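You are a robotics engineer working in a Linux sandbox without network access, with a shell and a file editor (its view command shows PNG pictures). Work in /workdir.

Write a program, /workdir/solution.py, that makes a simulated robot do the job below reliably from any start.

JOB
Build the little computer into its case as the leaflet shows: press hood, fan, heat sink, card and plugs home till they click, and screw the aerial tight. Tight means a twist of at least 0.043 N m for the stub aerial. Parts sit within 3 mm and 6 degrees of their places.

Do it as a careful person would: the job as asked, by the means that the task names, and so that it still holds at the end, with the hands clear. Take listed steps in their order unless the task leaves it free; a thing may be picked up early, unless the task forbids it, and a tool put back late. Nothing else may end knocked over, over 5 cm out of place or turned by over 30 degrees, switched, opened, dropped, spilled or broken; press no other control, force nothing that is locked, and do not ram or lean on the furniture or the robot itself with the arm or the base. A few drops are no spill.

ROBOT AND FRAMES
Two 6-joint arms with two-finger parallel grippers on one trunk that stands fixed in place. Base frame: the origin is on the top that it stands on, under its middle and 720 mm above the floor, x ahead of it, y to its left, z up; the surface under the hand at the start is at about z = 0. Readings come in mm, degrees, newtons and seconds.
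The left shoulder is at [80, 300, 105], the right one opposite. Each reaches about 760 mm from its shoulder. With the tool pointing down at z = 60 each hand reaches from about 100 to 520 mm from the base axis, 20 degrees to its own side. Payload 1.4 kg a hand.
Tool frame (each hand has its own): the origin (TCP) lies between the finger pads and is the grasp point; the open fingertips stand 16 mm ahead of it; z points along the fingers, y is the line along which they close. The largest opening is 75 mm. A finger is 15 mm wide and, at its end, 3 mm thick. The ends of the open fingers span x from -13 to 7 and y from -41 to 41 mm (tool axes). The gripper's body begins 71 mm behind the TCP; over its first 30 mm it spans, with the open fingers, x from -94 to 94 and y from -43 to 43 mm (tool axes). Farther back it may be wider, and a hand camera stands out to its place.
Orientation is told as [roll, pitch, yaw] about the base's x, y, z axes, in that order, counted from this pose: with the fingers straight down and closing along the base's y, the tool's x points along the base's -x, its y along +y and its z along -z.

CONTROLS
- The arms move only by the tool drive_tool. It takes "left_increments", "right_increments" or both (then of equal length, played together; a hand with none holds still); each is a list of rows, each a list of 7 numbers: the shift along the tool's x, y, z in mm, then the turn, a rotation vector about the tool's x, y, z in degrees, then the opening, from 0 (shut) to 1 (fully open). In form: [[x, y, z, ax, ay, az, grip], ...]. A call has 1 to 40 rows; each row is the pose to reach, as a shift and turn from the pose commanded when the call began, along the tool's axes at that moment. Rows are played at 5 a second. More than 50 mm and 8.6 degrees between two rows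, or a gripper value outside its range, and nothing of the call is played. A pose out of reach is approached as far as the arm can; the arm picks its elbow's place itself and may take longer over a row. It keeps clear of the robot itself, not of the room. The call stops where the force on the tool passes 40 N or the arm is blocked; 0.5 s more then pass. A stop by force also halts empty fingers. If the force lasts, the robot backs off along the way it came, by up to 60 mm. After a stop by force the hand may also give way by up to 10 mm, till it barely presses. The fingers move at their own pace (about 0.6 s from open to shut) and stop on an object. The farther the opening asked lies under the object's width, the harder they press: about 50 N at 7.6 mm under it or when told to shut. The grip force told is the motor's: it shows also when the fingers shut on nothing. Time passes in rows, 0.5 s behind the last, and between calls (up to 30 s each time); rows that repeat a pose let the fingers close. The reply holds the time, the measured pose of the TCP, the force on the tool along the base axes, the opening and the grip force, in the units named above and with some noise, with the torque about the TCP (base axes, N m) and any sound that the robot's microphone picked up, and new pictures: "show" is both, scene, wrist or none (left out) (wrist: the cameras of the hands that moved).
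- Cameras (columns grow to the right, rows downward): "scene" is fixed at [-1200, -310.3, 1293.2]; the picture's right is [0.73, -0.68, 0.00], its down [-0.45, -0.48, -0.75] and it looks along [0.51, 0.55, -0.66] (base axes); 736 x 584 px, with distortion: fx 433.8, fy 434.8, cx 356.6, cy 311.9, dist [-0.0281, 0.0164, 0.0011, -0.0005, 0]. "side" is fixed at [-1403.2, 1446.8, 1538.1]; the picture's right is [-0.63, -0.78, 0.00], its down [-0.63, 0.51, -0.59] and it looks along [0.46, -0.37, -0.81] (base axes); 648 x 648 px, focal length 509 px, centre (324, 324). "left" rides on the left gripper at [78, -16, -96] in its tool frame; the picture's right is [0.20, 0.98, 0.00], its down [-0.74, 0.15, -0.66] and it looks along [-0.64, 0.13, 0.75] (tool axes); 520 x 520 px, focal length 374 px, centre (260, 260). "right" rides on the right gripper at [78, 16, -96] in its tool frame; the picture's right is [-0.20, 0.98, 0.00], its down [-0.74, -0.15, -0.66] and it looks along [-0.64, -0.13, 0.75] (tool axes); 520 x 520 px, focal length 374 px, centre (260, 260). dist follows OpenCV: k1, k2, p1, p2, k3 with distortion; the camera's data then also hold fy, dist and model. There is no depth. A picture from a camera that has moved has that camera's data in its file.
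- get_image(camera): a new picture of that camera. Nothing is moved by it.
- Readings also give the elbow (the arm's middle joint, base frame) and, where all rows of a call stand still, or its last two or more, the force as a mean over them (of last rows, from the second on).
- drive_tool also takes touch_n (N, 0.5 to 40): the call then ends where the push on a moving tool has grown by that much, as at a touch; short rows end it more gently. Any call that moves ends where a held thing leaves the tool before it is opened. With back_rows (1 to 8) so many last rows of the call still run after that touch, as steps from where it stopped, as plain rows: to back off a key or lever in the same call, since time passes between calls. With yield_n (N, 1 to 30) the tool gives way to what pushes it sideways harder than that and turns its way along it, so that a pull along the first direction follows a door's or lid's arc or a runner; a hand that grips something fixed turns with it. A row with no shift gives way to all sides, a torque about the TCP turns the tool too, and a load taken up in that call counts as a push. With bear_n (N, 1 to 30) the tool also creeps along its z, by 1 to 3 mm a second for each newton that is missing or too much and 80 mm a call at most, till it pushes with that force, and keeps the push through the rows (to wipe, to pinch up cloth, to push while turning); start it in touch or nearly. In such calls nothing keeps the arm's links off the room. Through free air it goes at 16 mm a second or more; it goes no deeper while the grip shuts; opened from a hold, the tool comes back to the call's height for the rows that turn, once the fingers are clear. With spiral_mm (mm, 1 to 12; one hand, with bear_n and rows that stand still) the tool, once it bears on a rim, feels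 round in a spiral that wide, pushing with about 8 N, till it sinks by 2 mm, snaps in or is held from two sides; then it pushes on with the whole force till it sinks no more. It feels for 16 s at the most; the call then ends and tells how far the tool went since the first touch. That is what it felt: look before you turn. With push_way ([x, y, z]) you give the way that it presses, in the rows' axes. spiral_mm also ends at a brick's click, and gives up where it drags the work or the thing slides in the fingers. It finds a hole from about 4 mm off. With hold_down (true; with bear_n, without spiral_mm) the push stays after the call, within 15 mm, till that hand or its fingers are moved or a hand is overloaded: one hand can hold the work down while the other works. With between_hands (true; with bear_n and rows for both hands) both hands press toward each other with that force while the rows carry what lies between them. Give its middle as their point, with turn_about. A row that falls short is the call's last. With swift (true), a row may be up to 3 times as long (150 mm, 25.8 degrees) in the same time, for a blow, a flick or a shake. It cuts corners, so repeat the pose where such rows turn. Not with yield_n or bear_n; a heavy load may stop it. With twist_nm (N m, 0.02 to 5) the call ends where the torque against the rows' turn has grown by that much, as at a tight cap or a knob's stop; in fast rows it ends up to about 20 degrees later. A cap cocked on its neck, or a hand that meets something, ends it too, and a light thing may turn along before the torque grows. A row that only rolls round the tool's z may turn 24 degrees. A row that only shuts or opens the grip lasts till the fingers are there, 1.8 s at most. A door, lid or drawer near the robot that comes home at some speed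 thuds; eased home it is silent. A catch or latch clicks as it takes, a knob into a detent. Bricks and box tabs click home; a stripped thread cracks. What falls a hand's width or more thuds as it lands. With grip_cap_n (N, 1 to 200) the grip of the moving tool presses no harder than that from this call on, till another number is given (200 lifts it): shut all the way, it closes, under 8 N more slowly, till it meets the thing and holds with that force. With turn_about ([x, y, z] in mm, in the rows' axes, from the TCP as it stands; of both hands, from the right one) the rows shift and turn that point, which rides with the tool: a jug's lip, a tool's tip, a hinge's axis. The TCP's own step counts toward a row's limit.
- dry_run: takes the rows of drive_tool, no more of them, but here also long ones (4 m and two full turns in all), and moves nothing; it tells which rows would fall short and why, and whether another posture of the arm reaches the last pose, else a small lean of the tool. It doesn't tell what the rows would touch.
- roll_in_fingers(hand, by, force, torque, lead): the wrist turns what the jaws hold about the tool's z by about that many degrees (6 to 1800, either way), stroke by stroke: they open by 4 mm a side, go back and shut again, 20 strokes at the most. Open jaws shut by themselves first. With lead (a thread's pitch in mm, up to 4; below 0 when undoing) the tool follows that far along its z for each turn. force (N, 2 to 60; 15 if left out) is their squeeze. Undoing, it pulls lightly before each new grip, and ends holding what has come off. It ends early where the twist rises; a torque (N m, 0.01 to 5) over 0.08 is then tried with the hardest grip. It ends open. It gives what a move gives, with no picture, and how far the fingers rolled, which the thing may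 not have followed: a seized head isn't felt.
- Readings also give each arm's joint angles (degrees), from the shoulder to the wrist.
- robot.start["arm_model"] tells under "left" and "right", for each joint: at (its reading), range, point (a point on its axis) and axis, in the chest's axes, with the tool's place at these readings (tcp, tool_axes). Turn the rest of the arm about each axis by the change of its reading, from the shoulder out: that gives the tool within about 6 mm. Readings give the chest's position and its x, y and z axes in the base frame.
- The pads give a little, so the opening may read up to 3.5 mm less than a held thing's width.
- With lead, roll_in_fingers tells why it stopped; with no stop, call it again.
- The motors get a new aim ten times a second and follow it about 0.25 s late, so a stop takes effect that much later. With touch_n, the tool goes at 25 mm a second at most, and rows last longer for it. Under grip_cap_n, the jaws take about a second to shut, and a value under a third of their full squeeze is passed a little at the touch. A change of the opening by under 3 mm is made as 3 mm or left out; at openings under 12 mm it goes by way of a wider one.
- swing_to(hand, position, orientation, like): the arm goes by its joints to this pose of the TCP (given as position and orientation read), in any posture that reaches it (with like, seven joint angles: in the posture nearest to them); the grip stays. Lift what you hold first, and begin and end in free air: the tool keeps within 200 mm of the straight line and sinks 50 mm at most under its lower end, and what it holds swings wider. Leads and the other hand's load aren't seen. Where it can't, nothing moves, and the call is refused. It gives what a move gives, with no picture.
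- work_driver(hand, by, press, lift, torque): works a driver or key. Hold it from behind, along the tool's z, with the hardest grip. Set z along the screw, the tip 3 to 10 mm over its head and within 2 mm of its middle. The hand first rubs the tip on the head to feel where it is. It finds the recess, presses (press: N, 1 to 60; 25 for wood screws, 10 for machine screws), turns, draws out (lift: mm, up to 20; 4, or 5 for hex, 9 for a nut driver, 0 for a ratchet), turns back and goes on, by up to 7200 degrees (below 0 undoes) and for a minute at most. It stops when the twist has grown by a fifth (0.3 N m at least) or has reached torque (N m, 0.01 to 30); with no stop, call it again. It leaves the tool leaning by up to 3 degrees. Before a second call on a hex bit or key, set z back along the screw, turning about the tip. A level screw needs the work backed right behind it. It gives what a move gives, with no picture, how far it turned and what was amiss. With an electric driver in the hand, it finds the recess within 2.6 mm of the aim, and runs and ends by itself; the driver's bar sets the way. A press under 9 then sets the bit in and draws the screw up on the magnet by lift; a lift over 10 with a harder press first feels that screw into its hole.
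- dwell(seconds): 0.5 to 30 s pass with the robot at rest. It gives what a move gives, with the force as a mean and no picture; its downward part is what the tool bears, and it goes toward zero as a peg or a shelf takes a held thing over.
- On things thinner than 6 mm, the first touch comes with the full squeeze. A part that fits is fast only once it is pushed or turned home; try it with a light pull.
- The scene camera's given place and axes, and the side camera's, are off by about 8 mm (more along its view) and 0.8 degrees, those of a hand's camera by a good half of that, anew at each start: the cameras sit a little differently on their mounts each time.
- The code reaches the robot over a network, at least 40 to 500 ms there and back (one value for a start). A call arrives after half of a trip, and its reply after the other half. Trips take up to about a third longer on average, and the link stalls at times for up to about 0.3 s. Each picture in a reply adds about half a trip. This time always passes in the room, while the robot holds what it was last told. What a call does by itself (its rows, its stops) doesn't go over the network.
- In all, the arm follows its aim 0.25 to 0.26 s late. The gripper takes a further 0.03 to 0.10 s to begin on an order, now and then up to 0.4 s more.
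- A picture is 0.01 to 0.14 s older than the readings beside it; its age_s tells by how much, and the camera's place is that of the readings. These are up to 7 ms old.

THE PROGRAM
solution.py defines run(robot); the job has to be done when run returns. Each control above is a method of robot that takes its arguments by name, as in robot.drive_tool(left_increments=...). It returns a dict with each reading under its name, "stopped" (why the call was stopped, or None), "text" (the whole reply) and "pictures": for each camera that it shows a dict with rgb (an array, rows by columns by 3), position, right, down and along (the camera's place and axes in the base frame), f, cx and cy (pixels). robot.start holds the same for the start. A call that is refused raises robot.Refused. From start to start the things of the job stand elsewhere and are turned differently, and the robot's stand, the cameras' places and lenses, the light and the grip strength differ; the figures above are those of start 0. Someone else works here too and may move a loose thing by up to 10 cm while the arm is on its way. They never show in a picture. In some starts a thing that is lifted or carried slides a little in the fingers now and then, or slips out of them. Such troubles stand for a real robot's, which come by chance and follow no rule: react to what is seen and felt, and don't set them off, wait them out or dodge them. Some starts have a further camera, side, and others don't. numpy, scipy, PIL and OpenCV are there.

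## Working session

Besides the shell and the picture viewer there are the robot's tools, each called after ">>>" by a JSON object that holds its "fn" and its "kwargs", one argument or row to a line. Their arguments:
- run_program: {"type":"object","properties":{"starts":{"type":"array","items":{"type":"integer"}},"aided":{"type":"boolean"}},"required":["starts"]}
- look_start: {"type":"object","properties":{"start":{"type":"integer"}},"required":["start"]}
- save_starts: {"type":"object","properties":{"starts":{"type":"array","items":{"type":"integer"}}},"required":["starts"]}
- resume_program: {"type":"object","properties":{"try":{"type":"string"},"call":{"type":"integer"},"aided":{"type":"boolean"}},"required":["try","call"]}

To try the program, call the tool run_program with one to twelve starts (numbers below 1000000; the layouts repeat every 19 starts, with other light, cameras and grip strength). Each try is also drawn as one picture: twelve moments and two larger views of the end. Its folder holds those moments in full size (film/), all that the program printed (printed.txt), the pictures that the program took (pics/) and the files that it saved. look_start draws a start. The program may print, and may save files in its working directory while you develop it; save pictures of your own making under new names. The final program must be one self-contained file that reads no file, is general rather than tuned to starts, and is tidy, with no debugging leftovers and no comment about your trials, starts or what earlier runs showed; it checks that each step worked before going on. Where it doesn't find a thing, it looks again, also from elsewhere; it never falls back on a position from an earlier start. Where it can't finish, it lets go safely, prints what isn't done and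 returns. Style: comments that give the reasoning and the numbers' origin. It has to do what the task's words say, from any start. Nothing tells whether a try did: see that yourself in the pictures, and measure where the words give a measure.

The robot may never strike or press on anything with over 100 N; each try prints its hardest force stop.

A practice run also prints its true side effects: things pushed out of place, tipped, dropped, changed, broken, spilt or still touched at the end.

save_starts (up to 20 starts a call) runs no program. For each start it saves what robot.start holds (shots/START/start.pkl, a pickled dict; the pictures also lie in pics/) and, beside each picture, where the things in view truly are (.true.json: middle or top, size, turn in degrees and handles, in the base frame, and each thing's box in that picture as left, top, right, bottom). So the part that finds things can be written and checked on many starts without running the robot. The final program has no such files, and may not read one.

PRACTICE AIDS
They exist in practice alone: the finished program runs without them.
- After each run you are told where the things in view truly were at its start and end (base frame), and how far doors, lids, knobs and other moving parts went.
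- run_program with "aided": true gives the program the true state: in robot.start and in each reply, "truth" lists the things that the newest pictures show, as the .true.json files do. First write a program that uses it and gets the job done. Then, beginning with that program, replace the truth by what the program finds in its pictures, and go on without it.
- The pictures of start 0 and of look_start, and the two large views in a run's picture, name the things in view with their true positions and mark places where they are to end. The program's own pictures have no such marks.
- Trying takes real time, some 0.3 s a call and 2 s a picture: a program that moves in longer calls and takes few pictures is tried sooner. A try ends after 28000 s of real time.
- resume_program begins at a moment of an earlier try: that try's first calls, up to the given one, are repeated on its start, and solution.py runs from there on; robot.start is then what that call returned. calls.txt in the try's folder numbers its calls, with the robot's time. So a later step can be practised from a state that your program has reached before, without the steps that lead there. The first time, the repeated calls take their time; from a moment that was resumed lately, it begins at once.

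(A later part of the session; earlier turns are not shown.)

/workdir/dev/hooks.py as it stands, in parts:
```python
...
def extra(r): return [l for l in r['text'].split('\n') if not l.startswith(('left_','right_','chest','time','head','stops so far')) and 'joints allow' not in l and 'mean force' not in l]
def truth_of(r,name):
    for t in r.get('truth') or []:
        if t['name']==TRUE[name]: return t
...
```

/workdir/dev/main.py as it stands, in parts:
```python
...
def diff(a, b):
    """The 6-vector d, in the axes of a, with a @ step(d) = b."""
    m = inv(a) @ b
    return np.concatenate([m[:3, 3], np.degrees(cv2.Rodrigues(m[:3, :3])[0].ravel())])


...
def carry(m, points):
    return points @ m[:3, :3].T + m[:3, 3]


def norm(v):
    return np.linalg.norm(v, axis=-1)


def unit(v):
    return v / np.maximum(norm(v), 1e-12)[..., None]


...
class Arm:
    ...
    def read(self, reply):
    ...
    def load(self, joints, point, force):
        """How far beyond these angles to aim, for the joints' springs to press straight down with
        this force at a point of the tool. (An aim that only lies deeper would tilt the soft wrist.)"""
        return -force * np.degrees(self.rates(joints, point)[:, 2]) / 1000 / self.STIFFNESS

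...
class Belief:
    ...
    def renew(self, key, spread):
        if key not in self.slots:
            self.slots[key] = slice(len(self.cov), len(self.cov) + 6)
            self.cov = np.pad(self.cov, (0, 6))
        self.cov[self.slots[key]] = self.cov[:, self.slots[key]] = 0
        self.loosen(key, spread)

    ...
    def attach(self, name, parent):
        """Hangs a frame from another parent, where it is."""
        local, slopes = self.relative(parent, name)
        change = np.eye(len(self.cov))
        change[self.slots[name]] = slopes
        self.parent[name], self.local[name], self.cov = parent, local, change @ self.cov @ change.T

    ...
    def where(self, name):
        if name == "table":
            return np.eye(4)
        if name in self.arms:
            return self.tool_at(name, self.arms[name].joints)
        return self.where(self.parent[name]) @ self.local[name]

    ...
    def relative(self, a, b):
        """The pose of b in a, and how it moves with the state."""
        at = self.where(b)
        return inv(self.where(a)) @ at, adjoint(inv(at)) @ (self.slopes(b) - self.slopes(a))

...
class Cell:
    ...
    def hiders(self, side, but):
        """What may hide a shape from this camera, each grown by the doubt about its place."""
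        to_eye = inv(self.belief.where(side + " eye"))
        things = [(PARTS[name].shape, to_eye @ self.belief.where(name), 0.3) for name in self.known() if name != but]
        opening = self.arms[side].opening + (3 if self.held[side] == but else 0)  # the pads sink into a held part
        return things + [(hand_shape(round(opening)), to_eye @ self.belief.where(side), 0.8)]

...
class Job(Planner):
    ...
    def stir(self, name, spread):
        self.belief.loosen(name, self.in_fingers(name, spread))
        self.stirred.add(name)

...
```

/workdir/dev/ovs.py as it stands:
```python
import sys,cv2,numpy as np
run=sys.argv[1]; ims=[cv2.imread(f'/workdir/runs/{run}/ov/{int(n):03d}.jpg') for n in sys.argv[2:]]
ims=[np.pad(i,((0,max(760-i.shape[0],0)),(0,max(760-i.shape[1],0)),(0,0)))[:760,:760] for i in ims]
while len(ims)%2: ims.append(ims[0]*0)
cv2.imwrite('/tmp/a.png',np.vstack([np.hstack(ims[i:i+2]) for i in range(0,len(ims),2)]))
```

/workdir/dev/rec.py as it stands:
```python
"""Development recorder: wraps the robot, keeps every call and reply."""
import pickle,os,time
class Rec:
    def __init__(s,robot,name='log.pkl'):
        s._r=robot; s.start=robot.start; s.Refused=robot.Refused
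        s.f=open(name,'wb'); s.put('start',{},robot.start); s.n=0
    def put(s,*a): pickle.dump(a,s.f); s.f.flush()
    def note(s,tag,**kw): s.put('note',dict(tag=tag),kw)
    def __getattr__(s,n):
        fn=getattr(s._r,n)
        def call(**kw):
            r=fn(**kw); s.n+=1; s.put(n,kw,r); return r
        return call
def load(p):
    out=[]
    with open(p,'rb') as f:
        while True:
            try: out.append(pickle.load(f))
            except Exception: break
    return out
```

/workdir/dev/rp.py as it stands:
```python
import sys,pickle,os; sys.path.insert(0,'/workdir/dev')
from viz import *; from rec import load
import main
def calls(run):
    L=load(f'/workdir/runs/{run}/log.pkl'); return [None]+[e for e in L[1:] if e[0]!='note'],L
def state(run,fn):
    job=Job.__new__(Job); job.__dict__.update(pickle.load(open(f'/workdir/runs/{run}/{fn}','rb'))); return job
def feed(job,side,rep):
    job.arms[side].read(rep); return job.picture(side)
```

```bash
cd /workdir/dev; cat > _t.py <<'EOF'
from rplug import *
cs=pickle.load(open('/tmp/plugs.pkl','rb'))
# raw fits: along-ray distance of each thing against a reference thing in the same picture
def raw(job,side,pic,name):
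    b=job.belief; at,_=b.relative(side+' eye',name); sh=PARTS[name].shape
    f=pic.fit(sh,at,at,np.diag(np.square([2,2,2,2,2,2.])),job.hiders(side,name),(2,1.4,1,1,.8,.8))
    return f
out=collections.defaultdict(list)
for c in cs[int(sys.argv[1])::2]:
    job=copy.deepcopy(c['job']); name=c['name']; side=c['hold'].side; b=job.belief; cur=None
    b.renew(name,(0.01,)*6); job.CLOSING=(0.01,1.5,0.01,1,0.01,1.5)
    for n,what in c['sees']:
        if n!=cur:
            if cur and cur<c['close']<=n: b.attach(name,side); job.held[side]=name; job.stir(name,job.CLOSING)
            pic=feed(job,side,c['reps'][n]); cur=n
        with contextlib.redirect_stdout(io.StringIO()): job.see(side,pic,what)
        if n in(c['close']-1,c['close']+2,c['sees'][-1][0]) or n==c['sees'][-1][0]-2:
            f=raw(job,side,pic,what); at=b.relative(side+' eye',what)[0]
            if f.score>.45:
                mid=PARTS[what].shape.middle; eye=inv(at)[:3,3]; el=np.degrees(np.arctan2(eye[2]-mid[2],norm((eye-mid)[:2])))
                u=unit(eye[:2]-mid[:2]); d=diff(at,f.at)
                e2=(inv(b.where(name))@b.where(side+' eye'))[:3,3]; e2=np.degrees(np.arctan2(e2[2],norm(e2[:2])))
                out[what if what!=name else 'plug'+('H' if job.held[side] else ''),int(e2>50)].append((norm(carry(f.at,mid))-norm(carry(at,mid)),d[3]*-u[1]+d[4]*u[0],d[:2]@u))
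pickle.dump(out,open(f'/tmp/o{sys.argv[1]}.pkl','wb'))
EOF
(python _t.py 0 & python _t.py 1; wait); python - <<'EOF'
import pickle,numpy as np
a,b=[pickle.load(open(f'/tmp/o{i}.pkl','rb')) for i in (0,1)]
for k in sorted(set(a)|set(b)):
    m=np.array(a.get(k,[])+b.get(k,[])); print(k,len(m),'further, top toward cam, foot toward cam',m.mean(0).round(2),m.std(0).round(2))
EOF
```

```text
('base', 0) 18 further, top toward cam, foot toward cam [ 0. -0. -0.] [0.24 0.29 0.13]
('base', 1) 36 further, top toward cam, foot toward cam [ 0.11 -1.17  0.1 ] [0.45 1.48 0.27]
('board', 0) 18 further, top toward cam, foot toward cam [-0.39 -0.41  0.48] [0.48 1.18 0.38]
('board', 1) 26 further, top toward cam, foot toward cam [ 0.29  0.58 -0.  ] [1.2  4.07 0.51]
('holder', 0) 9 further, top toward cam, foot toward cam [ 0.57 -0.15 -0.43] [0.34 0.16 0.27]
('holder', 1) 18 further, top toward cam, foot toward cam [ 0.56  0.02 -0.27] [0.38 0.24 0.19]
('hood', 0) 18 further, top toward cam, foot toward cam [-0.24  0.06  0.13] [0.23 0.1  0.2 ]
('hood', 1) 36 further, top toward cam, foot toward cam [-0.38  0.14  0.11] [0.38 0.23 0.2 ]
('plug', 0) 9 further, top toward cam, foot toward cam [ 0.3   1.25 -0.89] [0.68 0.99 0.42]
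('plug', 1) 18 further, top toward cam, foot toward cam [-0.77  0.36  0.08] [1.22 0.75 0.43]
('plugH', 0) 27 further, top toward cam, foot toward cam [-0.27  0.37  0.03] [1.29 1.23 1.4 ]
('plugH', 1) 54 further, top toward cam, foot toward cam [-0.51 -0.1   0.15] [1.43 0.76 0.72]
```

```bash
cd /workdir; grep -v '^   sight' runs/028_start218/verbose.txt | awk '/PLAN card/,/card_picked/' | cut -c1-170 | head -24;  grep -v '^   sight' runs/028_start218/verbose.txt | grep 'see [0-9]* aerial' | cut -c1-130 | head -60 | awk '{print $2,$4,$6,$NF}' | tr '\n' ';'
```

```text
PLAN card right 4.7 0 board -3.4
   see 215 card 0.49 px 529 innov [-1.89 -0.04  0.2   0.02  0.46 -0.12] own [-0.06  0.06  0.02  0.    0.03 -0.  ] 0.17s 
  hover [  2.66  -2.01 -52.93   1.05   0.45  -0.24] [ 0.8  -0.6   0.13  0.58 -0.27  0.82]
   see 218 card 0.53 px 696 innov [-1.53  0.37  1.75 -0.49  0.37  0.25] own [-0.14  0.27  0.07 -0.02  0.03  0.09] 0.17s 
  hover [-0.19 -1.09  0.97  0.57  0.68  0.47] [-0.71  0.28 -0.19  0.47 -0.17 -0.37]
   see 220 card 0.53 px 752 innov [-0.04 -0.17  0.87 -0.42  0.14  0.59] own [-0.05  0.03  0.02 -0.01  0.01  0.12] 0.16s 
  down [ 0.19  0.59  1.48  0.38  0.13 -0.06] [ 0.14  0.55 -0.1  -0.22  0.09  0.08] [-0.8, -1.0, 2.0]
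Trouble with the card: the fingers stand 7.0 mm apart, for a part of 4.7.
SWAY 0.7
PLAN card right 4.7 0 board -9.6
   see 238 card 0.49 px 537 innov [ 0.5  -0.27  0.75  0.03  0.03 -0.12] own [ 0.05 -0.04  0.01  0.01  0.01 -0.03] 0.15s 
  hover [ -0.73  -1.   -53.9    0.65   0.11  -0.43] [ 0.3  -0.43 -0.15  0.47 -0.28  0.17]
   see 241 card 0.54 px 702 innov [-1.11 -0.15  0.47 -0.19  0.31 -0.01] own [-0.05  0.04  0.01 -0.    0.02  0.01] 0.16s 
  hover [-0.43 -0.61  2.97  0.58  0.17  0.13] [-0.17  0.64  0.17 -0.31  0.24 -0.01]
   see 243 card 0.52 px 759 innov [-0.15 -0.23  0.77 -0.31  0.08  0.33] own [-0.03  0.02  0.01 -0.01  0.01  0.04] 0.16s 
  down [-0.87 -0.36 -0.25  0.24  0.14  0.31] [-0.16  0.14 -0.19  0.19 -0.09 -0.06] [-0.7, 0.0, 1.5]
Trouble with the card: the fingers stand 6.7 mm apart, for a part of 4.7.
SWAY 0.7
PLAN card right 4.7 20 table -5.0
   WIDE card 1.0
   see 295 card 0.53 px 497 innov [ 7.68  0.08  0.97 -0.77  0.13 -0.13] own [ 8.19  1.45  0.02 -0.03  0.01 -0.13] 0.15s 
  hover [ 10.3    0.21 -63.59  -0.98   2.99   3.8 ] [ 0.17 -0.38 -0.46  0.48  0.08  0.4 ]
   see 298 card 0.50 px 651 innov [-1.16 -0.78  1.24  0.04  0.5  -0.12] own [ 0.18 -0.36  0.01 -0.01  0.03 -0.14] 0.15s 
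  hover [-1.31  1.16  2.17 -0.68 -0.25 -0.03] [ 0.62  0.39 -0.01  0.07  0.11  0.52]
590 0.10 279 FAIL;593 0.09 316 FAIL;596 0.09 313 FAIL;598 0.17 472 FAIL;599 0.38 428 0.16s;601 0.41 435 0.12s;604 0.36 442 0.09s;607 0.28 440 FAIL;610 0.29 439 FAIL;613 0.28 436 FAIL;616 0.28 437 FAIL;624 0.41 437 0.09s;627 0.40 438 0.09s;630 0.41 439 0.09s;633 0.41 439 0.08s;635 0.39 438 0.09s;639 0.39 438 0.10s;654 0.70 274 0.11s;657 0.72 305 0.08s;659 0.73 478 0.10s;660 0.59 434 0.17s;662 0.62 452 0.11s;665 0.53 459 0.08s;668 0.45 491 0.10s;671 0.40 497 0.08s;674 0.39 498 0.10s;677 0.40 492 0.08s;679 0.43 461 0.08s;681 0.40 492 0.10s;684 0.40 497 0.09s;687 0.40 496 0.09s;690 0.43 487 0.10s;692 0.41 474 0.10s;694 0.42 495 0.10s;697 0.39 497 0.08s;700 0.40 477 0.09s;703 0.41 496 0.09s;706 0.41 489 0.08s;708 0.43 461 0.10s;710 0.41 492 0.08s;713 0.46 492 0.09s;716 0.40 493 0.09s;719 0.43 495 0.10s;721 0.41 452 0.11s;723 0.41 451 0.10s;726 0.36 302 FAIL;740 0.60 322 0.12s;743 0.64 343 0.08s;746 0.65 348 0.09s;748 0.68 545 0.11s;749 0.56 507 0.18s;751 0.51 494 0.13s;754 0.45 512 0.08s;757 0.45 510 0.09s;760 0.46 505 0.09s;763 0.49 484 0.08s;766 0.49 494 0.10s;769 0.44 490 0.09s;772 0.48 494 0.08s;775 0.47 480 0.09s;
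```

```bash
cd /workdir; python dev/ovs.py 028_start218 220 243 596 607 726 659
```

```text
(no output)
```

View /tmp/a.png

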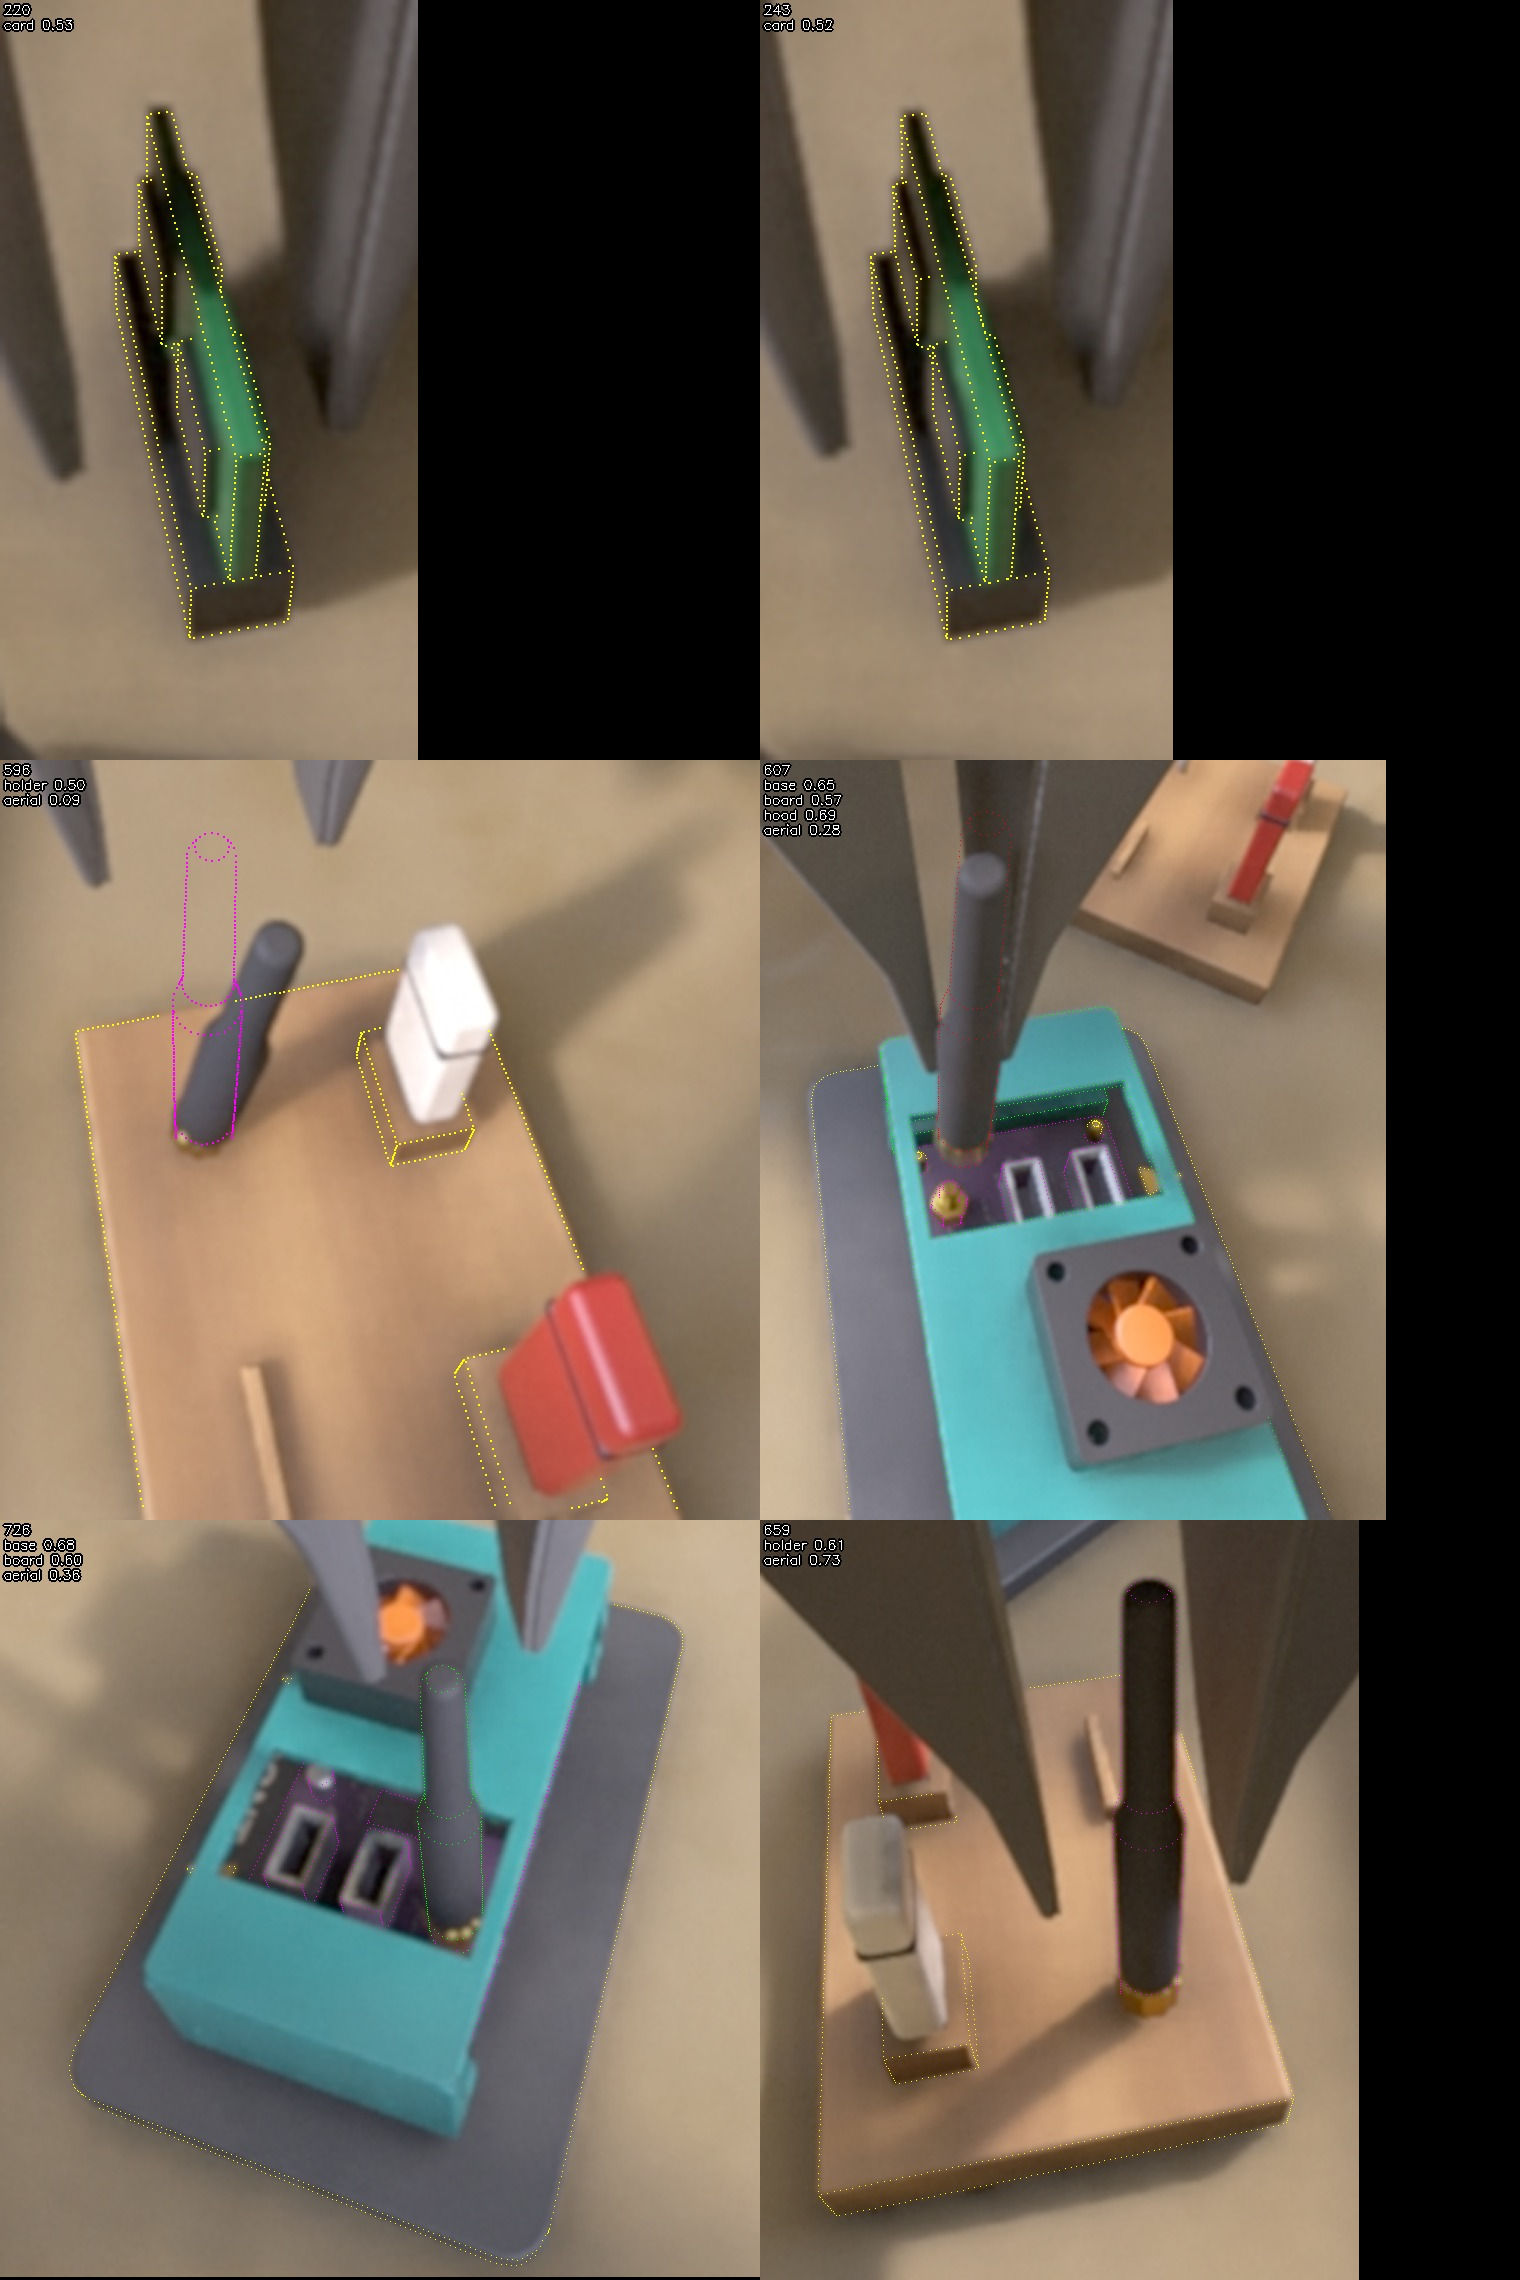

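```bash
cd /workdir/dev; cat > _t.py <<'EOF'
from rp import *
import hooks
for run,name in(('025_start83','heat sink'),('025_start91','heat sink'),('027_start206','hood'),('027_start210','board')):
    C,L=calls(run); print('==',run,name)
    V=open(f'/workdir/runs/{run}/verbose.txt').read().split('\n')
    n0=[int(l.split()[1]) for l in V if l.startswith('STATE') and name[:4]+'_picked' in l]
    print(n0)
    last=None; k=0
    for i,c in enumerate(C):
        if not c or 'time_s' not in c[2] or i<n0[0]-3 or c[0]=='dry_run': continue
        r=c[2]; t=hooks.truth_of(r,name); side='left' if 'left_increments' in c[1] else 'right'
        e=hooks.extra(r)
        s=t and (t['centre'],t['yaw'],t['tilt'],t['foot_top_z'])
        if c[0]=='drive_tool' and (s!=last or e): print(i,r['time_s'],side,len(c[1][side+'_increments']),r[side+'_position'],r[side+'_opening'],s,e); k+=1
        if s: last=s
        if k>22: break
EOF
python _t.py | cut -c1-260
```

```text
== 025_start83 heat sink
[113]
110 122.1 left 5 [410.2, 92.4, 19.9] 35.9 ([408.0, 99.0, 9.0], 108.0, 0, [0.0, 18.0]) []
111 123.5 left 2 [410.4, 92.7, 19.9] 21.3 ([409.0, 99.0, 9.0], 110.0, 1, [0.0, 18.0]) []
113 125.7 left 6 [408.4, 95.7, 37.5] 21.3 ([406.0, 101.0, 26.0], 110.0, 1, [16.0, 35.0]) []
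116 128.3 left 19 [399.3, 98.4, 114.5] 0.0 ([436.0, 163.0, 9.0], -155.0, 180, [0.0, 18.0]) ['stopped in row 7 (left hand): the held thing left the tool; the commanded pose is now the measured one']
== 025_start91 heat sink
[126]
123 171.1 right 5 [342.8, -386.2, 17.5] 36.4 ([345.0, -384.0, 9.0], 60.0, 0, [0.0, 18.0]) []
126 175.6 right 6 [342.0, -385.5, 39.2] 21.6 ([345.0, -384.0, 31.0], 60.0, 0, [22.0, 40.0]) []
129 180.1 right 10 [338.2, -249.4, 95.8] 0.0 ([434.0, -296.0, 9.0], -81.0, 180, [0.0, 18.0]) ['stopped in row 10 (right hand): the held thing left the tool; the commanded pose is now the measured one']
== 027_start206 hood
[]Traceback (most recent call last):
  File "/workdir/dev/_t.py", line 10, in <module>
    if not c or 'time_s' not in c[2] or i<n0[0]-3 or c[0]=='dry_run': continue
                                          ~~^^^
IndexError: list index out of range
```

```bash
cd /workdir/dev; cat > _t.py <<'EOF'
from rp import *
import hooks,glob
for d in sorted(glob.glob('/workdir/runs/02[0-8]_start*')):
    if not os.path.exists(d+'/verbose.txt'): continue
    V=open(d+'/verbose.txt').read()
    if 'left the tool' not in V: continue
    run=os.path.basename(d); C,L=calls(run); print('==',run)
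    for n,c in enumerate(C):
        if c and 'left the tool' in c[2].get('text','') and c[0]=='drive_tool':
            close=max(i for i in range(1,n) if C[i][1].get('grip_cap_n')==200)
            side='left' if 'left_increments' in c[1] else 'right'
            for i in range(close,min(n+12,len(C))):
                r=C[i][2]
                if C[i][0] in('dry_run',): continue
                T=[(nm,t['centre'],t['yaw'],t['tilt']) for nm in('heat sink','hood','board','card','fan') for t in [hooks.truth_of(r,nm)] if t and i in (close,n,n+1,n+2,n+3)]
                print(i,C[i][0],r.get('time_s'),len(C[i][1].get(side+'_increments',[])),r[side+'_position'] if 'time_s' in r else '',r.get(side+'_opening'),T,[e[:60] for e in hooks.extra(r)] if C[i][0]!='get_image' else '')
EOF
python _t.py | cut -c1-420
```

```text
== 025_start83
111 drive_tool 123.5 2 [410.4, 92.7, 19.9] 21.3 [('heat sink', [409.0, 99.0, 9.0], 110.0, 1), ('hood', [337.0, 233.0, 22.0], 11.0, 0), ('board', [275.0, 92.0, 25.0], -173.0, 0), ('card', [169.0, -56.0, 13.0], -117.0, 0), ('fan', [403.0, -216.0, 8.0], -134.0, 0)] []
113 drive_tool 125.7 6 [408.4, 95.7, 37.5] 21.3 [] []
116 drive_tool 128.3 19 [399.3, 98.4, 114.5] 0.0 [('heat sink', [436.0, 163.0, 9.0], -155.0, 180), ('hood', [337.0, 233.0, 22.0], 11.0, 0), ('board', [275.0, 92.0, 25.0], -173.0, 0), ('card', [169.0, -56.0, 13.0], -117.0, 0), ('fan', [403.0, -216.0, 8.0], -134.0, 0)] ['stopped in row 7 (left hand): the held thing left the tool; ']
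117 swing_to 129.1 0 [400.1, 98.9, 113.3] 0.0 [('heat sink', [436.0, 163.0, 9.0], -155.0, 180), ('hood', [337.0, 233.0, 22.0], 11.0, 0), ('board', [275.0, 92.0, 25.0], -173.0, 0), ('card', [169.0, -56.0, 13.0], -117.0, 0), ('fan', [403.0, -216.0, 8.0], -134.0, 0)] []
118 drive_tool 130.3 3 [399.9, 98.9, 113.4] 0.0 [('heat sink', [436.0, 163.0, 9.0], -155.0, 180), ('hood', [337.0, 233.0, 22.0], 11.0, 0), ('board', [275.0, 92.0, 25.0], -173.0, 0), ('card', [169.0, -56.0, 13.0], -117.0, 0), ('fan', [403.0, -216.0, 8.0], -134.0, 0)] []
120 drive_tool 131.6 3 [399.3, 99.4, 124.5] 0.0 [] []
121 swing_to 132.4 0 [399.5, 99.2, 126.7] 0.0 [] []
124 drive_tool 136.6 17 [125.0, 40.6, 271.1] 0.0 [] []
127 drive_tool 139.2 6 [225.1, 82.8, 272.2] 0.0 [] []
== 025_start91
124 drive_tool 172.9 2 [342.3, -385.6, 16.6] 21.6 [('heat sink', [345.0, -384.0, 9.0], 60.0, 0), ('hood', [349.0, -32.0, 22.0], -69.0, 0), ('board', [338.0, -267.0, 25.0], -100.0, 0), ('card', [341.0, -448.0, 13.0], 144.0, 0), ('fan', [210.0, -206.0, 8.0], -173.0, 0)] []
126 drive_tool 175.6 6 [342.0, -385.5, 39.2] 21.6 [] []
129 drive_tool 180.1 10 [338.2, -249.4, 95.8] 0.0 [('heat sink', [434.0, -296.0, 9.0], -81.0, 180), ('hood', [349.0, -32.0, 22.0], -69.0, 0), ('board', [338.0, -267.0, 25.0], -100.0, 0), ('card', [341.0, -448.0, 13.0], 144.0, 0), ('fan', [210.0, -206.0, 8.0], -173.0, 0)] ['stopped in row 10 (right hand): the held thing left the tool']
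130 swing_to 181.3 0 [338.3, -249.4, 95.8] 0.0 [('heat sink', [434.0, -296.0, 9.0], -81.0, 180), ('hood', [349.0, -32.0, 22.0], -69.0, 0), ('board', [338.0, -267.0, 25.0], -100.0, 0), ('card', [341.0, -448.0, 13.0], 144.0, 0), ('fan', [210.0, -206.0, 8.0], -173.0, 0)] []
131 swing_to 182.3 0 [338.3, -249.6, 95.7] 0.0 [('heat sink', [434.0, -296.0, 9.0], -81.0, 180), ('hood', [349.0, -32.0, 22.0], -69.0, 0), ('board', [338.0, -267.0, 25.0], -100.0, 0), ('card', [341.0, -448.0, 13.0], 144.0, 0), ('fan', [210.0, -206.0, 8.0], -173.0, 0)] []
132 drive_tool 183.7 3 [338.3, -249.6, 95.8] 0.0 [('heat sink', [434.0, -296.0, 9.0], -81.0, 180), ('hood', [349.0, -32.0, 22.0], -69.0, 0), ('board', [338.0, -267.0, 25.0], -100.0, 0), ('card', [341.0, -448.0, 13.0], 144.0, 0), ('fan', [210.0, -206.0, 8.0], -173.0, 0)] []
134 drive_tool 185.6 3 [340.1, -250.0, 131.4] 0.0 [] []
137 drive_tool 189.9 14 [264.4, -351.1, 165.5] 0.0 [] []
140 drive_tool 193.7 0 [264.1, -351.2, 165.3] 0.0 [] []
== 027_start206
257 drive_tool 250.1 2 [397.0, 311.9, 37.7] 58.3 [('heat sink', [297.0, 17.0, 27.0], 108.0, 0), ('hood', [396.0, 312.0, 22.0], -173.0, 0), ('board', [310.0, 3.0, 25.0], -72.0, 0), ('card', [323.0, 22.0, 30.0], 108.0, 0), ('fan', [388.0, -255.0, 8.0], 163.0, 0)] []
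259 drive_tool 253.0 6 [397.4, 311.4, 61.1] 0.0 [('heat sink', [297.0, 17.0, 27.0], 108.0, 0), ('hood', [400.0, 310.0, 22.0], -179.0, 0), ('board', [310.0, 3.0, 25.0], -72.0, 0), ('card', [323.0, 22.0, 30.0], 108.0, 0), ('fan', [388.0, -255.0, 8.0], 163.0, 0)] ['stopped in row 6 (left hand): the held thing left the tool; ']
260 swing_to 253.8 0 [397.7, 311.8, 60.8] 0.0 [('heat sink', [297.0, 17.0, 27.0], 108.0, 0), ('hood', [400.0, 310.0, 22.0], -179.0, 0), ('board', [310.0, 3.0, 25.0], -72.0, 0), ('card', [323.0, 22.0, 30.0], 108.0, 0), ('fan', [388.0, -255.0, 8.0], 163.0, 0)] ['stopped (left hand): the held thing left the tool; the comma']
261 drive_tool 255.0 3 [397.7, 311.8, 60.8] 0.0 [('heat sink', [297.0, 17.0, 27.0], 108.0, 0), ('hood', [400.0, 310.0, 22.0], -179.0, 0), ('board', [310.0, 3.0, 25.0], -72.0, 0), ('card', [323.0, 22.0, 30.0], 108.0, 0), ('fan', [388.0, -255.0, 8.0], 163.0, 0)] []
== 027_start210
200 drive_tool 201.9 2 [91.9, 57.3, 25.4] 15.0 [('heat sink', [249.0, 114.0, 9.0], 117.0, 0), ('hood', [355.0, 101.0, 22.0], 152.0, 0), ('board', [74.0, 32.0, 9.0], 52.0, 0), ('card', [148.0, -135.0, 13.0], 64.0, 0), ('fan', [166.0, -46.0, 8.0], -168.0, 0)] []
202 drive_tool 204.0 6 [92.7, 53.6, 45.4] 15.2 [] []
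205 drive_tool 211.3 31 [274.4, -74.8, 101.9] 15.4 [] []
208 drive_tool 213.9 7 [271.9, -76.7, 70.1] 14.6 [] []
211 drive_tool 216.3 6 [272.0, -76.3, 69.7] 14.6 [] []
214 drive_tool 218.7 6 [272.2, -76.0, 69.2] 14.8 [] []
217 drive_tool 221.2 6 [271.9, -75.4, 68.8] 14.8 [] []
220 drive_tool 223.7 6 [271.7, -74.7, 68.2] 14.8 [] []
223 drive_tool 226.1 6 [271.9, -75.3, 68.1] 14.8 [] []
226 drive_tool 228.4 6 [271.9, -75.4, 67.9] 14.6 [] []
229 drive_tool 230.8 6 [271.9, -74.9, 67.4] 14.6 [] []
232 drive_tool 233.2 6 [271.2, -74.8, 67.7] 14.6 [] []
235 drive_tool 235.6 6 [271.9, -75.2, 67.7] 14.6 [] []
238 drive_tool 238.1 6 [271.5, -75.3, 67.6] 14.6 [] []
241 drive_tool 240.4 6 [270.9, -76.2, 67.6] 14.6 [] []
244 drive_tool 242.8 6 [271.6, -75.3, 67.3] 14.6 [] []
247 drive_tool 245.3 6 [271.6, -75.1, 67.1] 14.6 [] []
248 swing_to 246.1 0 [271.7, -74.9, 67.0] 14.6 [] []
249 swing_to 246.9 0 [271.8, -74.8, 67.6] 14.6 [] []
250 drive_tool 248.1 3 [271.8, -74.8, 67.8] 14.6 [] []
252 drive_tool 249.5 4 [276.1, -72.1, 127.3] 14.6 [] []
255 drive_tool 256.0 28 [91.7, 55.5, 111.2] 14.6 [] []
258 drive_tool 258.7 8 [94.6, 52.3, 47.6] 0.0 [('heat sink', [249.0, 114.0, 9.0], 117.0, 0), ('hood', [355.0, 101.0, 22.0], 152.0, 0), ('board', [94.0, 18.0, 31.0], 45.0, 32), ('card', [148.0, -135.0, 13.0], 64.0, 0), ('fan', [166.0, -46.0, 8.0], -168.0, 0)] ['stopped in row 8 (right hand): the held thing left the tool;']
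259 swing_to 259.5 0 [95.9, 51.9, 48.0] 0.0 [('heat sink', [249.0, 114.0, 9.0], 117.0, 0), ('hood', [355.0, 101.0, 22.0], 152.0, 0), ('board', [96.0, 17.0, 31.0], 49.0, 33), ('card', [148.0, -135.0, 13.0], 64.0, 0), ('fan', [166.0, -46.0, 8.0], -168.0, 0)] []
260 swing_to 260.5 0 [95.9, 51.9, 48.0] 0.0 [('heat sink', [249.0, 114.0, 9.0], 117.0, 0), ('hood', [355.0, 101.0, 22.0], 152.0, 0), ('board', [96.0, 17.0, 31.0], 49.0, 33), ('card', [148.0, -135.0, 13.0], 64.0, 0), ('fan', [166.0, -46.0, 8.0], -168.0, 0)] []
261 drive_tool 261.6 3 [95.8, 51.9, 48.0] 0.0 [('heat sink', [249.0, 114.0, 9.0], 117.0, 0), ('hood', [355.0, 101.0, 22.0], 152.0, 0), ('board', [96.0, 17.0, 31.0], 49.0, 32), ('card', [148.0, -135.0, 13.0], 64.0, 0), ('fan', [166.0, -46.0, 8.0], -168.0, 0)] []
== 028_start215
331 drive_tool 354.8 0 [262.0, 356.3, 164.0] 41.0 [('heat sink', [271.0, 82.0, 27.0], -173.0, 0), ('hood', [288.0, 92.0, 32.0], 6.0, 0), ('board', [288.0, 92.0, 25.0], 6.0, 0), ('card', [272.0, 109.0, 30.0], 6.0, 0), ('fan', [270.0, 82.0, 56.0], 6.0, 0)] []
333 drive_tool 357.0 0 [261.9, 356.3, 163.9] 41.0 [] []
336 drive_tool 361.6 0 [261.5, 356.3, 163.7] 41.0 [] []
339 drive_tool 364.0 0 [261.4, 356.3, 163.6] 41.0 [] []
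342 drive_tool 366.4 0 [261.3, 356.3, 163.6] 41.0 [] []
345 drive_tool 368.8 0 [261.2, 356.3, 163.6] 41.0 [] []
348 drive_tool 371.2 0 [261.1, 356.3, 163.5] 41.0 [] []
350 drive_tool 373.5 0 [261.0, 356.3, 163.5] 41.0 [] []
352 drive_tool 375.5 0 [260.9, 355.9, 163.5] 41.0 [] []
355 drive_tool 377.9 0 [260.9, 355.9, 163.5] 41.0 [] []
358 drive_tool 380.3 0 [260.8, 355.9, 163.4] 41.0 [] []
361 drive_tool 382.6 0 [260.7, 355.9, 163.4] 41.0 [] []
364 drive_tool 385.0 0 [260.6, 355.9, 163.4] 41.0 [] []
367 drive_tool 387.4 0 [260.6, 355.9, 163.4] 41.0 [] []
370 drive_tool 389.8 0 [260.5, 355.9, 163.4] 41.0 [] []
373 drive_tool 392.2 0 [260.4, 355.9, 163.4] 41.0 [] []
376 drive_tool 394.7 0 [260.4, 355.9, 163.4] 41.0 [] []
379 drive_tool 397.1 0 [260.3, 356.3, 163.4] 41.0 [] []
381 drive_tool 399.2 0 [260.3, 356.2, 163.4] 41.0 [] []
383 drive_tool 401.4 0 [260.2, 356.2, 163.4] 41.0 [] []
386 drive_tool 403.8 0 [260.2, 356.2, 163.3] 41.0 [] []
389 drive_tool 406.3 0 [260.1, 356.2, 163.3] 41.0 [] []
392 drive_tool 408.8 0 [260.1, 356.2, 163.3] 41.0 [] []
395 drive_tool 411.2 0 [260.0, 356.2, 163.3] 41.0 [] []
398 drive_tool 413.7 0 [260.0, 356.2, 163.3] 41.0 [] []
401 drive_tool 416.1 0 [259.9, 356.2, 163.3] 41.0 [] []
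403 drive_tool 418.6 0 [259.9, 356.2, 163.3] 41.0 [] []
405 drive_tool 420.0 0 [259.9, 356.2, 163.4] 41.0 [] []
406 drive_tool 421.4 0 [259.9, 356.1, 163.4] 41.0 [] []
408 drive_tool 424.2 0 [259.8, 356.1, 163.4] 41.0 [] []
411 drive_tool 429.0 0 [259.8, 356.1, 163.4] 41.0 [] []
414 drive_tool 431.8 9 [309.6, 103.9, 162.1] 25.0 [] []
417 drive_tool 434.3 6 [311.7, 105.3, 144.4] 25.0 [] []
419 drive_tool 437.4 10 [312.4, 105.5, 87.6] 25.0 [] []
421 drive_tool 443.3 24 [309.0, 103.1, 88.0] 25.0 [] []
423 drive_tool 444.3 1 [309.9, 102.9, 87.5] 25.0 [] []
424 drive_tool 445.3 2 [309.5, 103.2, 87.6] 22.1 [] []
426 drive_tool 451.4 26 [310.7, 102.8, 87.0] 22.1 [] []
427 drive_tool 453.3 2 [310.6, 102.9, 87.5] 9.8 [] []
429 drive_tool 458.9 24 [309.3, 104.1, 86.0] 9.8 [] []
431 drive_tool 459.9 1 [309.8, 104.9, 85.9] 9.8 [] []
432 drive_tool 461.2 2 [309.2, 105.0, 85.8] 21.8 [] []
434 drive_tool 467.2 26 [310.6, 104.0, 88.8] 21.8 [] []
435 drive_tool 469.1 2 [310.6, 104.0, 88.9] 9.6 [] []
437 drive_tool 474.8 24 [308.9, 103.2, 87.1] 9.6 [] []
439 drive_tool 475.8 1 [309.3, 103.6, 87.1] 9.6 [] []
440 drive_tool 477.0 2 [309.1, 103.9, 87.3] 21.6 [] []
442 drive_tool 483.1 26 [310.0, 103.7, 89.9] 21.6 [] []
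443 drive_tool 485.0 2 [310.2, 104.2, 90.4] 9.6 [] []
445 drive_tool 490.6 24 [309.4, 103.8, 88.6] 9.6 [] []
447 drive_tool 491.6 1 [309.8, 104.5, 88.4] 9.6 [] []
448 drive_tool 492.7 2 [309.6, 104.8, 88.4] 21.6 [] []
450 drive_tool 498.8 26 [310.0, 103.6, 88.5] 21.6 [] []
451 drive_tool 500.7 2 [309.6, 104.0, 87.6] 10.1 [] []
453 drive_tool 506.4 24 [309.6, 104.2, 85.9] 10.1 [] []
455 drive_tool 507.4 1 [310.0, 105.0, 85.8] 10.1 [] []
456 drive_tool 508.4 2 [309.4, 104.9, 85.8] 22.1 [] []
458 drive_tool 514.5 26 [308.8, 103.8, 88.3] 22.1 [] []
459 drive_tool 516.4 2 [309.1, 104.0, 88.8] 9.8 [] []
461 drive_tool 522.1 24 [309.6, 104.5, 87.0] 9.8 [] []
463 drive_tool 523.0 1 [310.2, 105.1, 87.1] 9.8 [] []
464 drive_tool 524.3 2 [309.9, 105.0, 87.1] 21.8 [] []
466 drive_tool 530.4 26 [310.1, 103.9, 87.8] 21.8 [] []
467 drive_tool 532.5 2 [310.4, 104.5, 87.5] 9.8 [] []
469 drive_tool 538.2 24 [309.3, 103.4, 85.7] 9.8 [] []
471 drive_tool 539.1 1 [309.5, 103.7, 85.7] 9.8 [] []
472 drive_tool 540.4 2 [309.1, 104.1, 85.5] 21.8 [] []
474 drive_tool 546.5 26 [311.0, 104.7, 86.7] 21.8 [] []
475 drive_tool 548.4 2 [311.2, 104.8, 87.2] 9.8 [] []
477 drive_tool 554.2 24 [309.4, 101.9, 85.6] 9.8 [] []
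479 drive_tool 555.2 1 [309.4, 102.3, 85.5] 9.8 [] []
480 drive_tool 556.5 2 [309.5, 102.3, 85.6] 21.8 [] []
482 drive_tool 562.5 26 [307.8, 104.5, 86.8] 21.8 [] []
483 drive_tool 564.4 2 [309.4, 104.6, 86.6] 9.8 [] []
485 drive_tool 570.4 24 [309.9, 94.5, 82.8] 0.0 [('heat sink', [271.0, 83.0, 29.0], -174.0, 3), ('hood', [288.0, 92.0, 32.0], 6.0, 0), ('board', [288.0, 92.0, 26.0], 6.0, 3), ('card', [272.0, 110.0, 31.0], 6.0, 3), ('fan', [271.0, 82.0, 56.0], 6.0, 0)] ['stopped in row 23 (left hand): the held thing left the tool;']
487 drive_tool 571.4 1 [309.7, 94.4, 82.8] 0.0 [('heat sink', [271.0, 83.0, 29.0], -174.0, 3), ('hood', [288.0, 92.0, 32.0], 6.0, 0), ('board', [288.0, 92.0, 26.0], 6.0, 3), ('card', [272.0, 110.0, 31.0], 6.0, 3), ('fan', [271.0, 82.0, 56.0], 6.0, 0)] []
488 drive_tool 572.6 2 [310.0, 94.2, 82.9] 22.1 [('heat sink', [270.0, 82.0, 27.0], -174.0, 0), ('hood', [288.0, 92.0, 32.0], 6.0, 0), ('board', [288.0, 92.0, 25.0], 6.0, 0), ('card', [272.0, 110.0, 30.0], 6.0, 0), ('fan', [271.0, 82.0, 56.0], 6.0, 0)] []
490 drive_tool 578.7 26 [309.6, 104.3, 86.3] 22.1 [] []
491 drive_tool 580.5 2 [309.7, 104.3, 86.3] 10.1 [] []
493 drive_tool 586.3 24 [309.4, 102.2, 84.7] 9.8 [] []
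495 drive_tool 587.4 1 [309.8, 102.7, 84.8] 9.8 [] []
496 drive_tool 588.6 2 [308.7, 102.8, 84.6] 21.8 [] []
```

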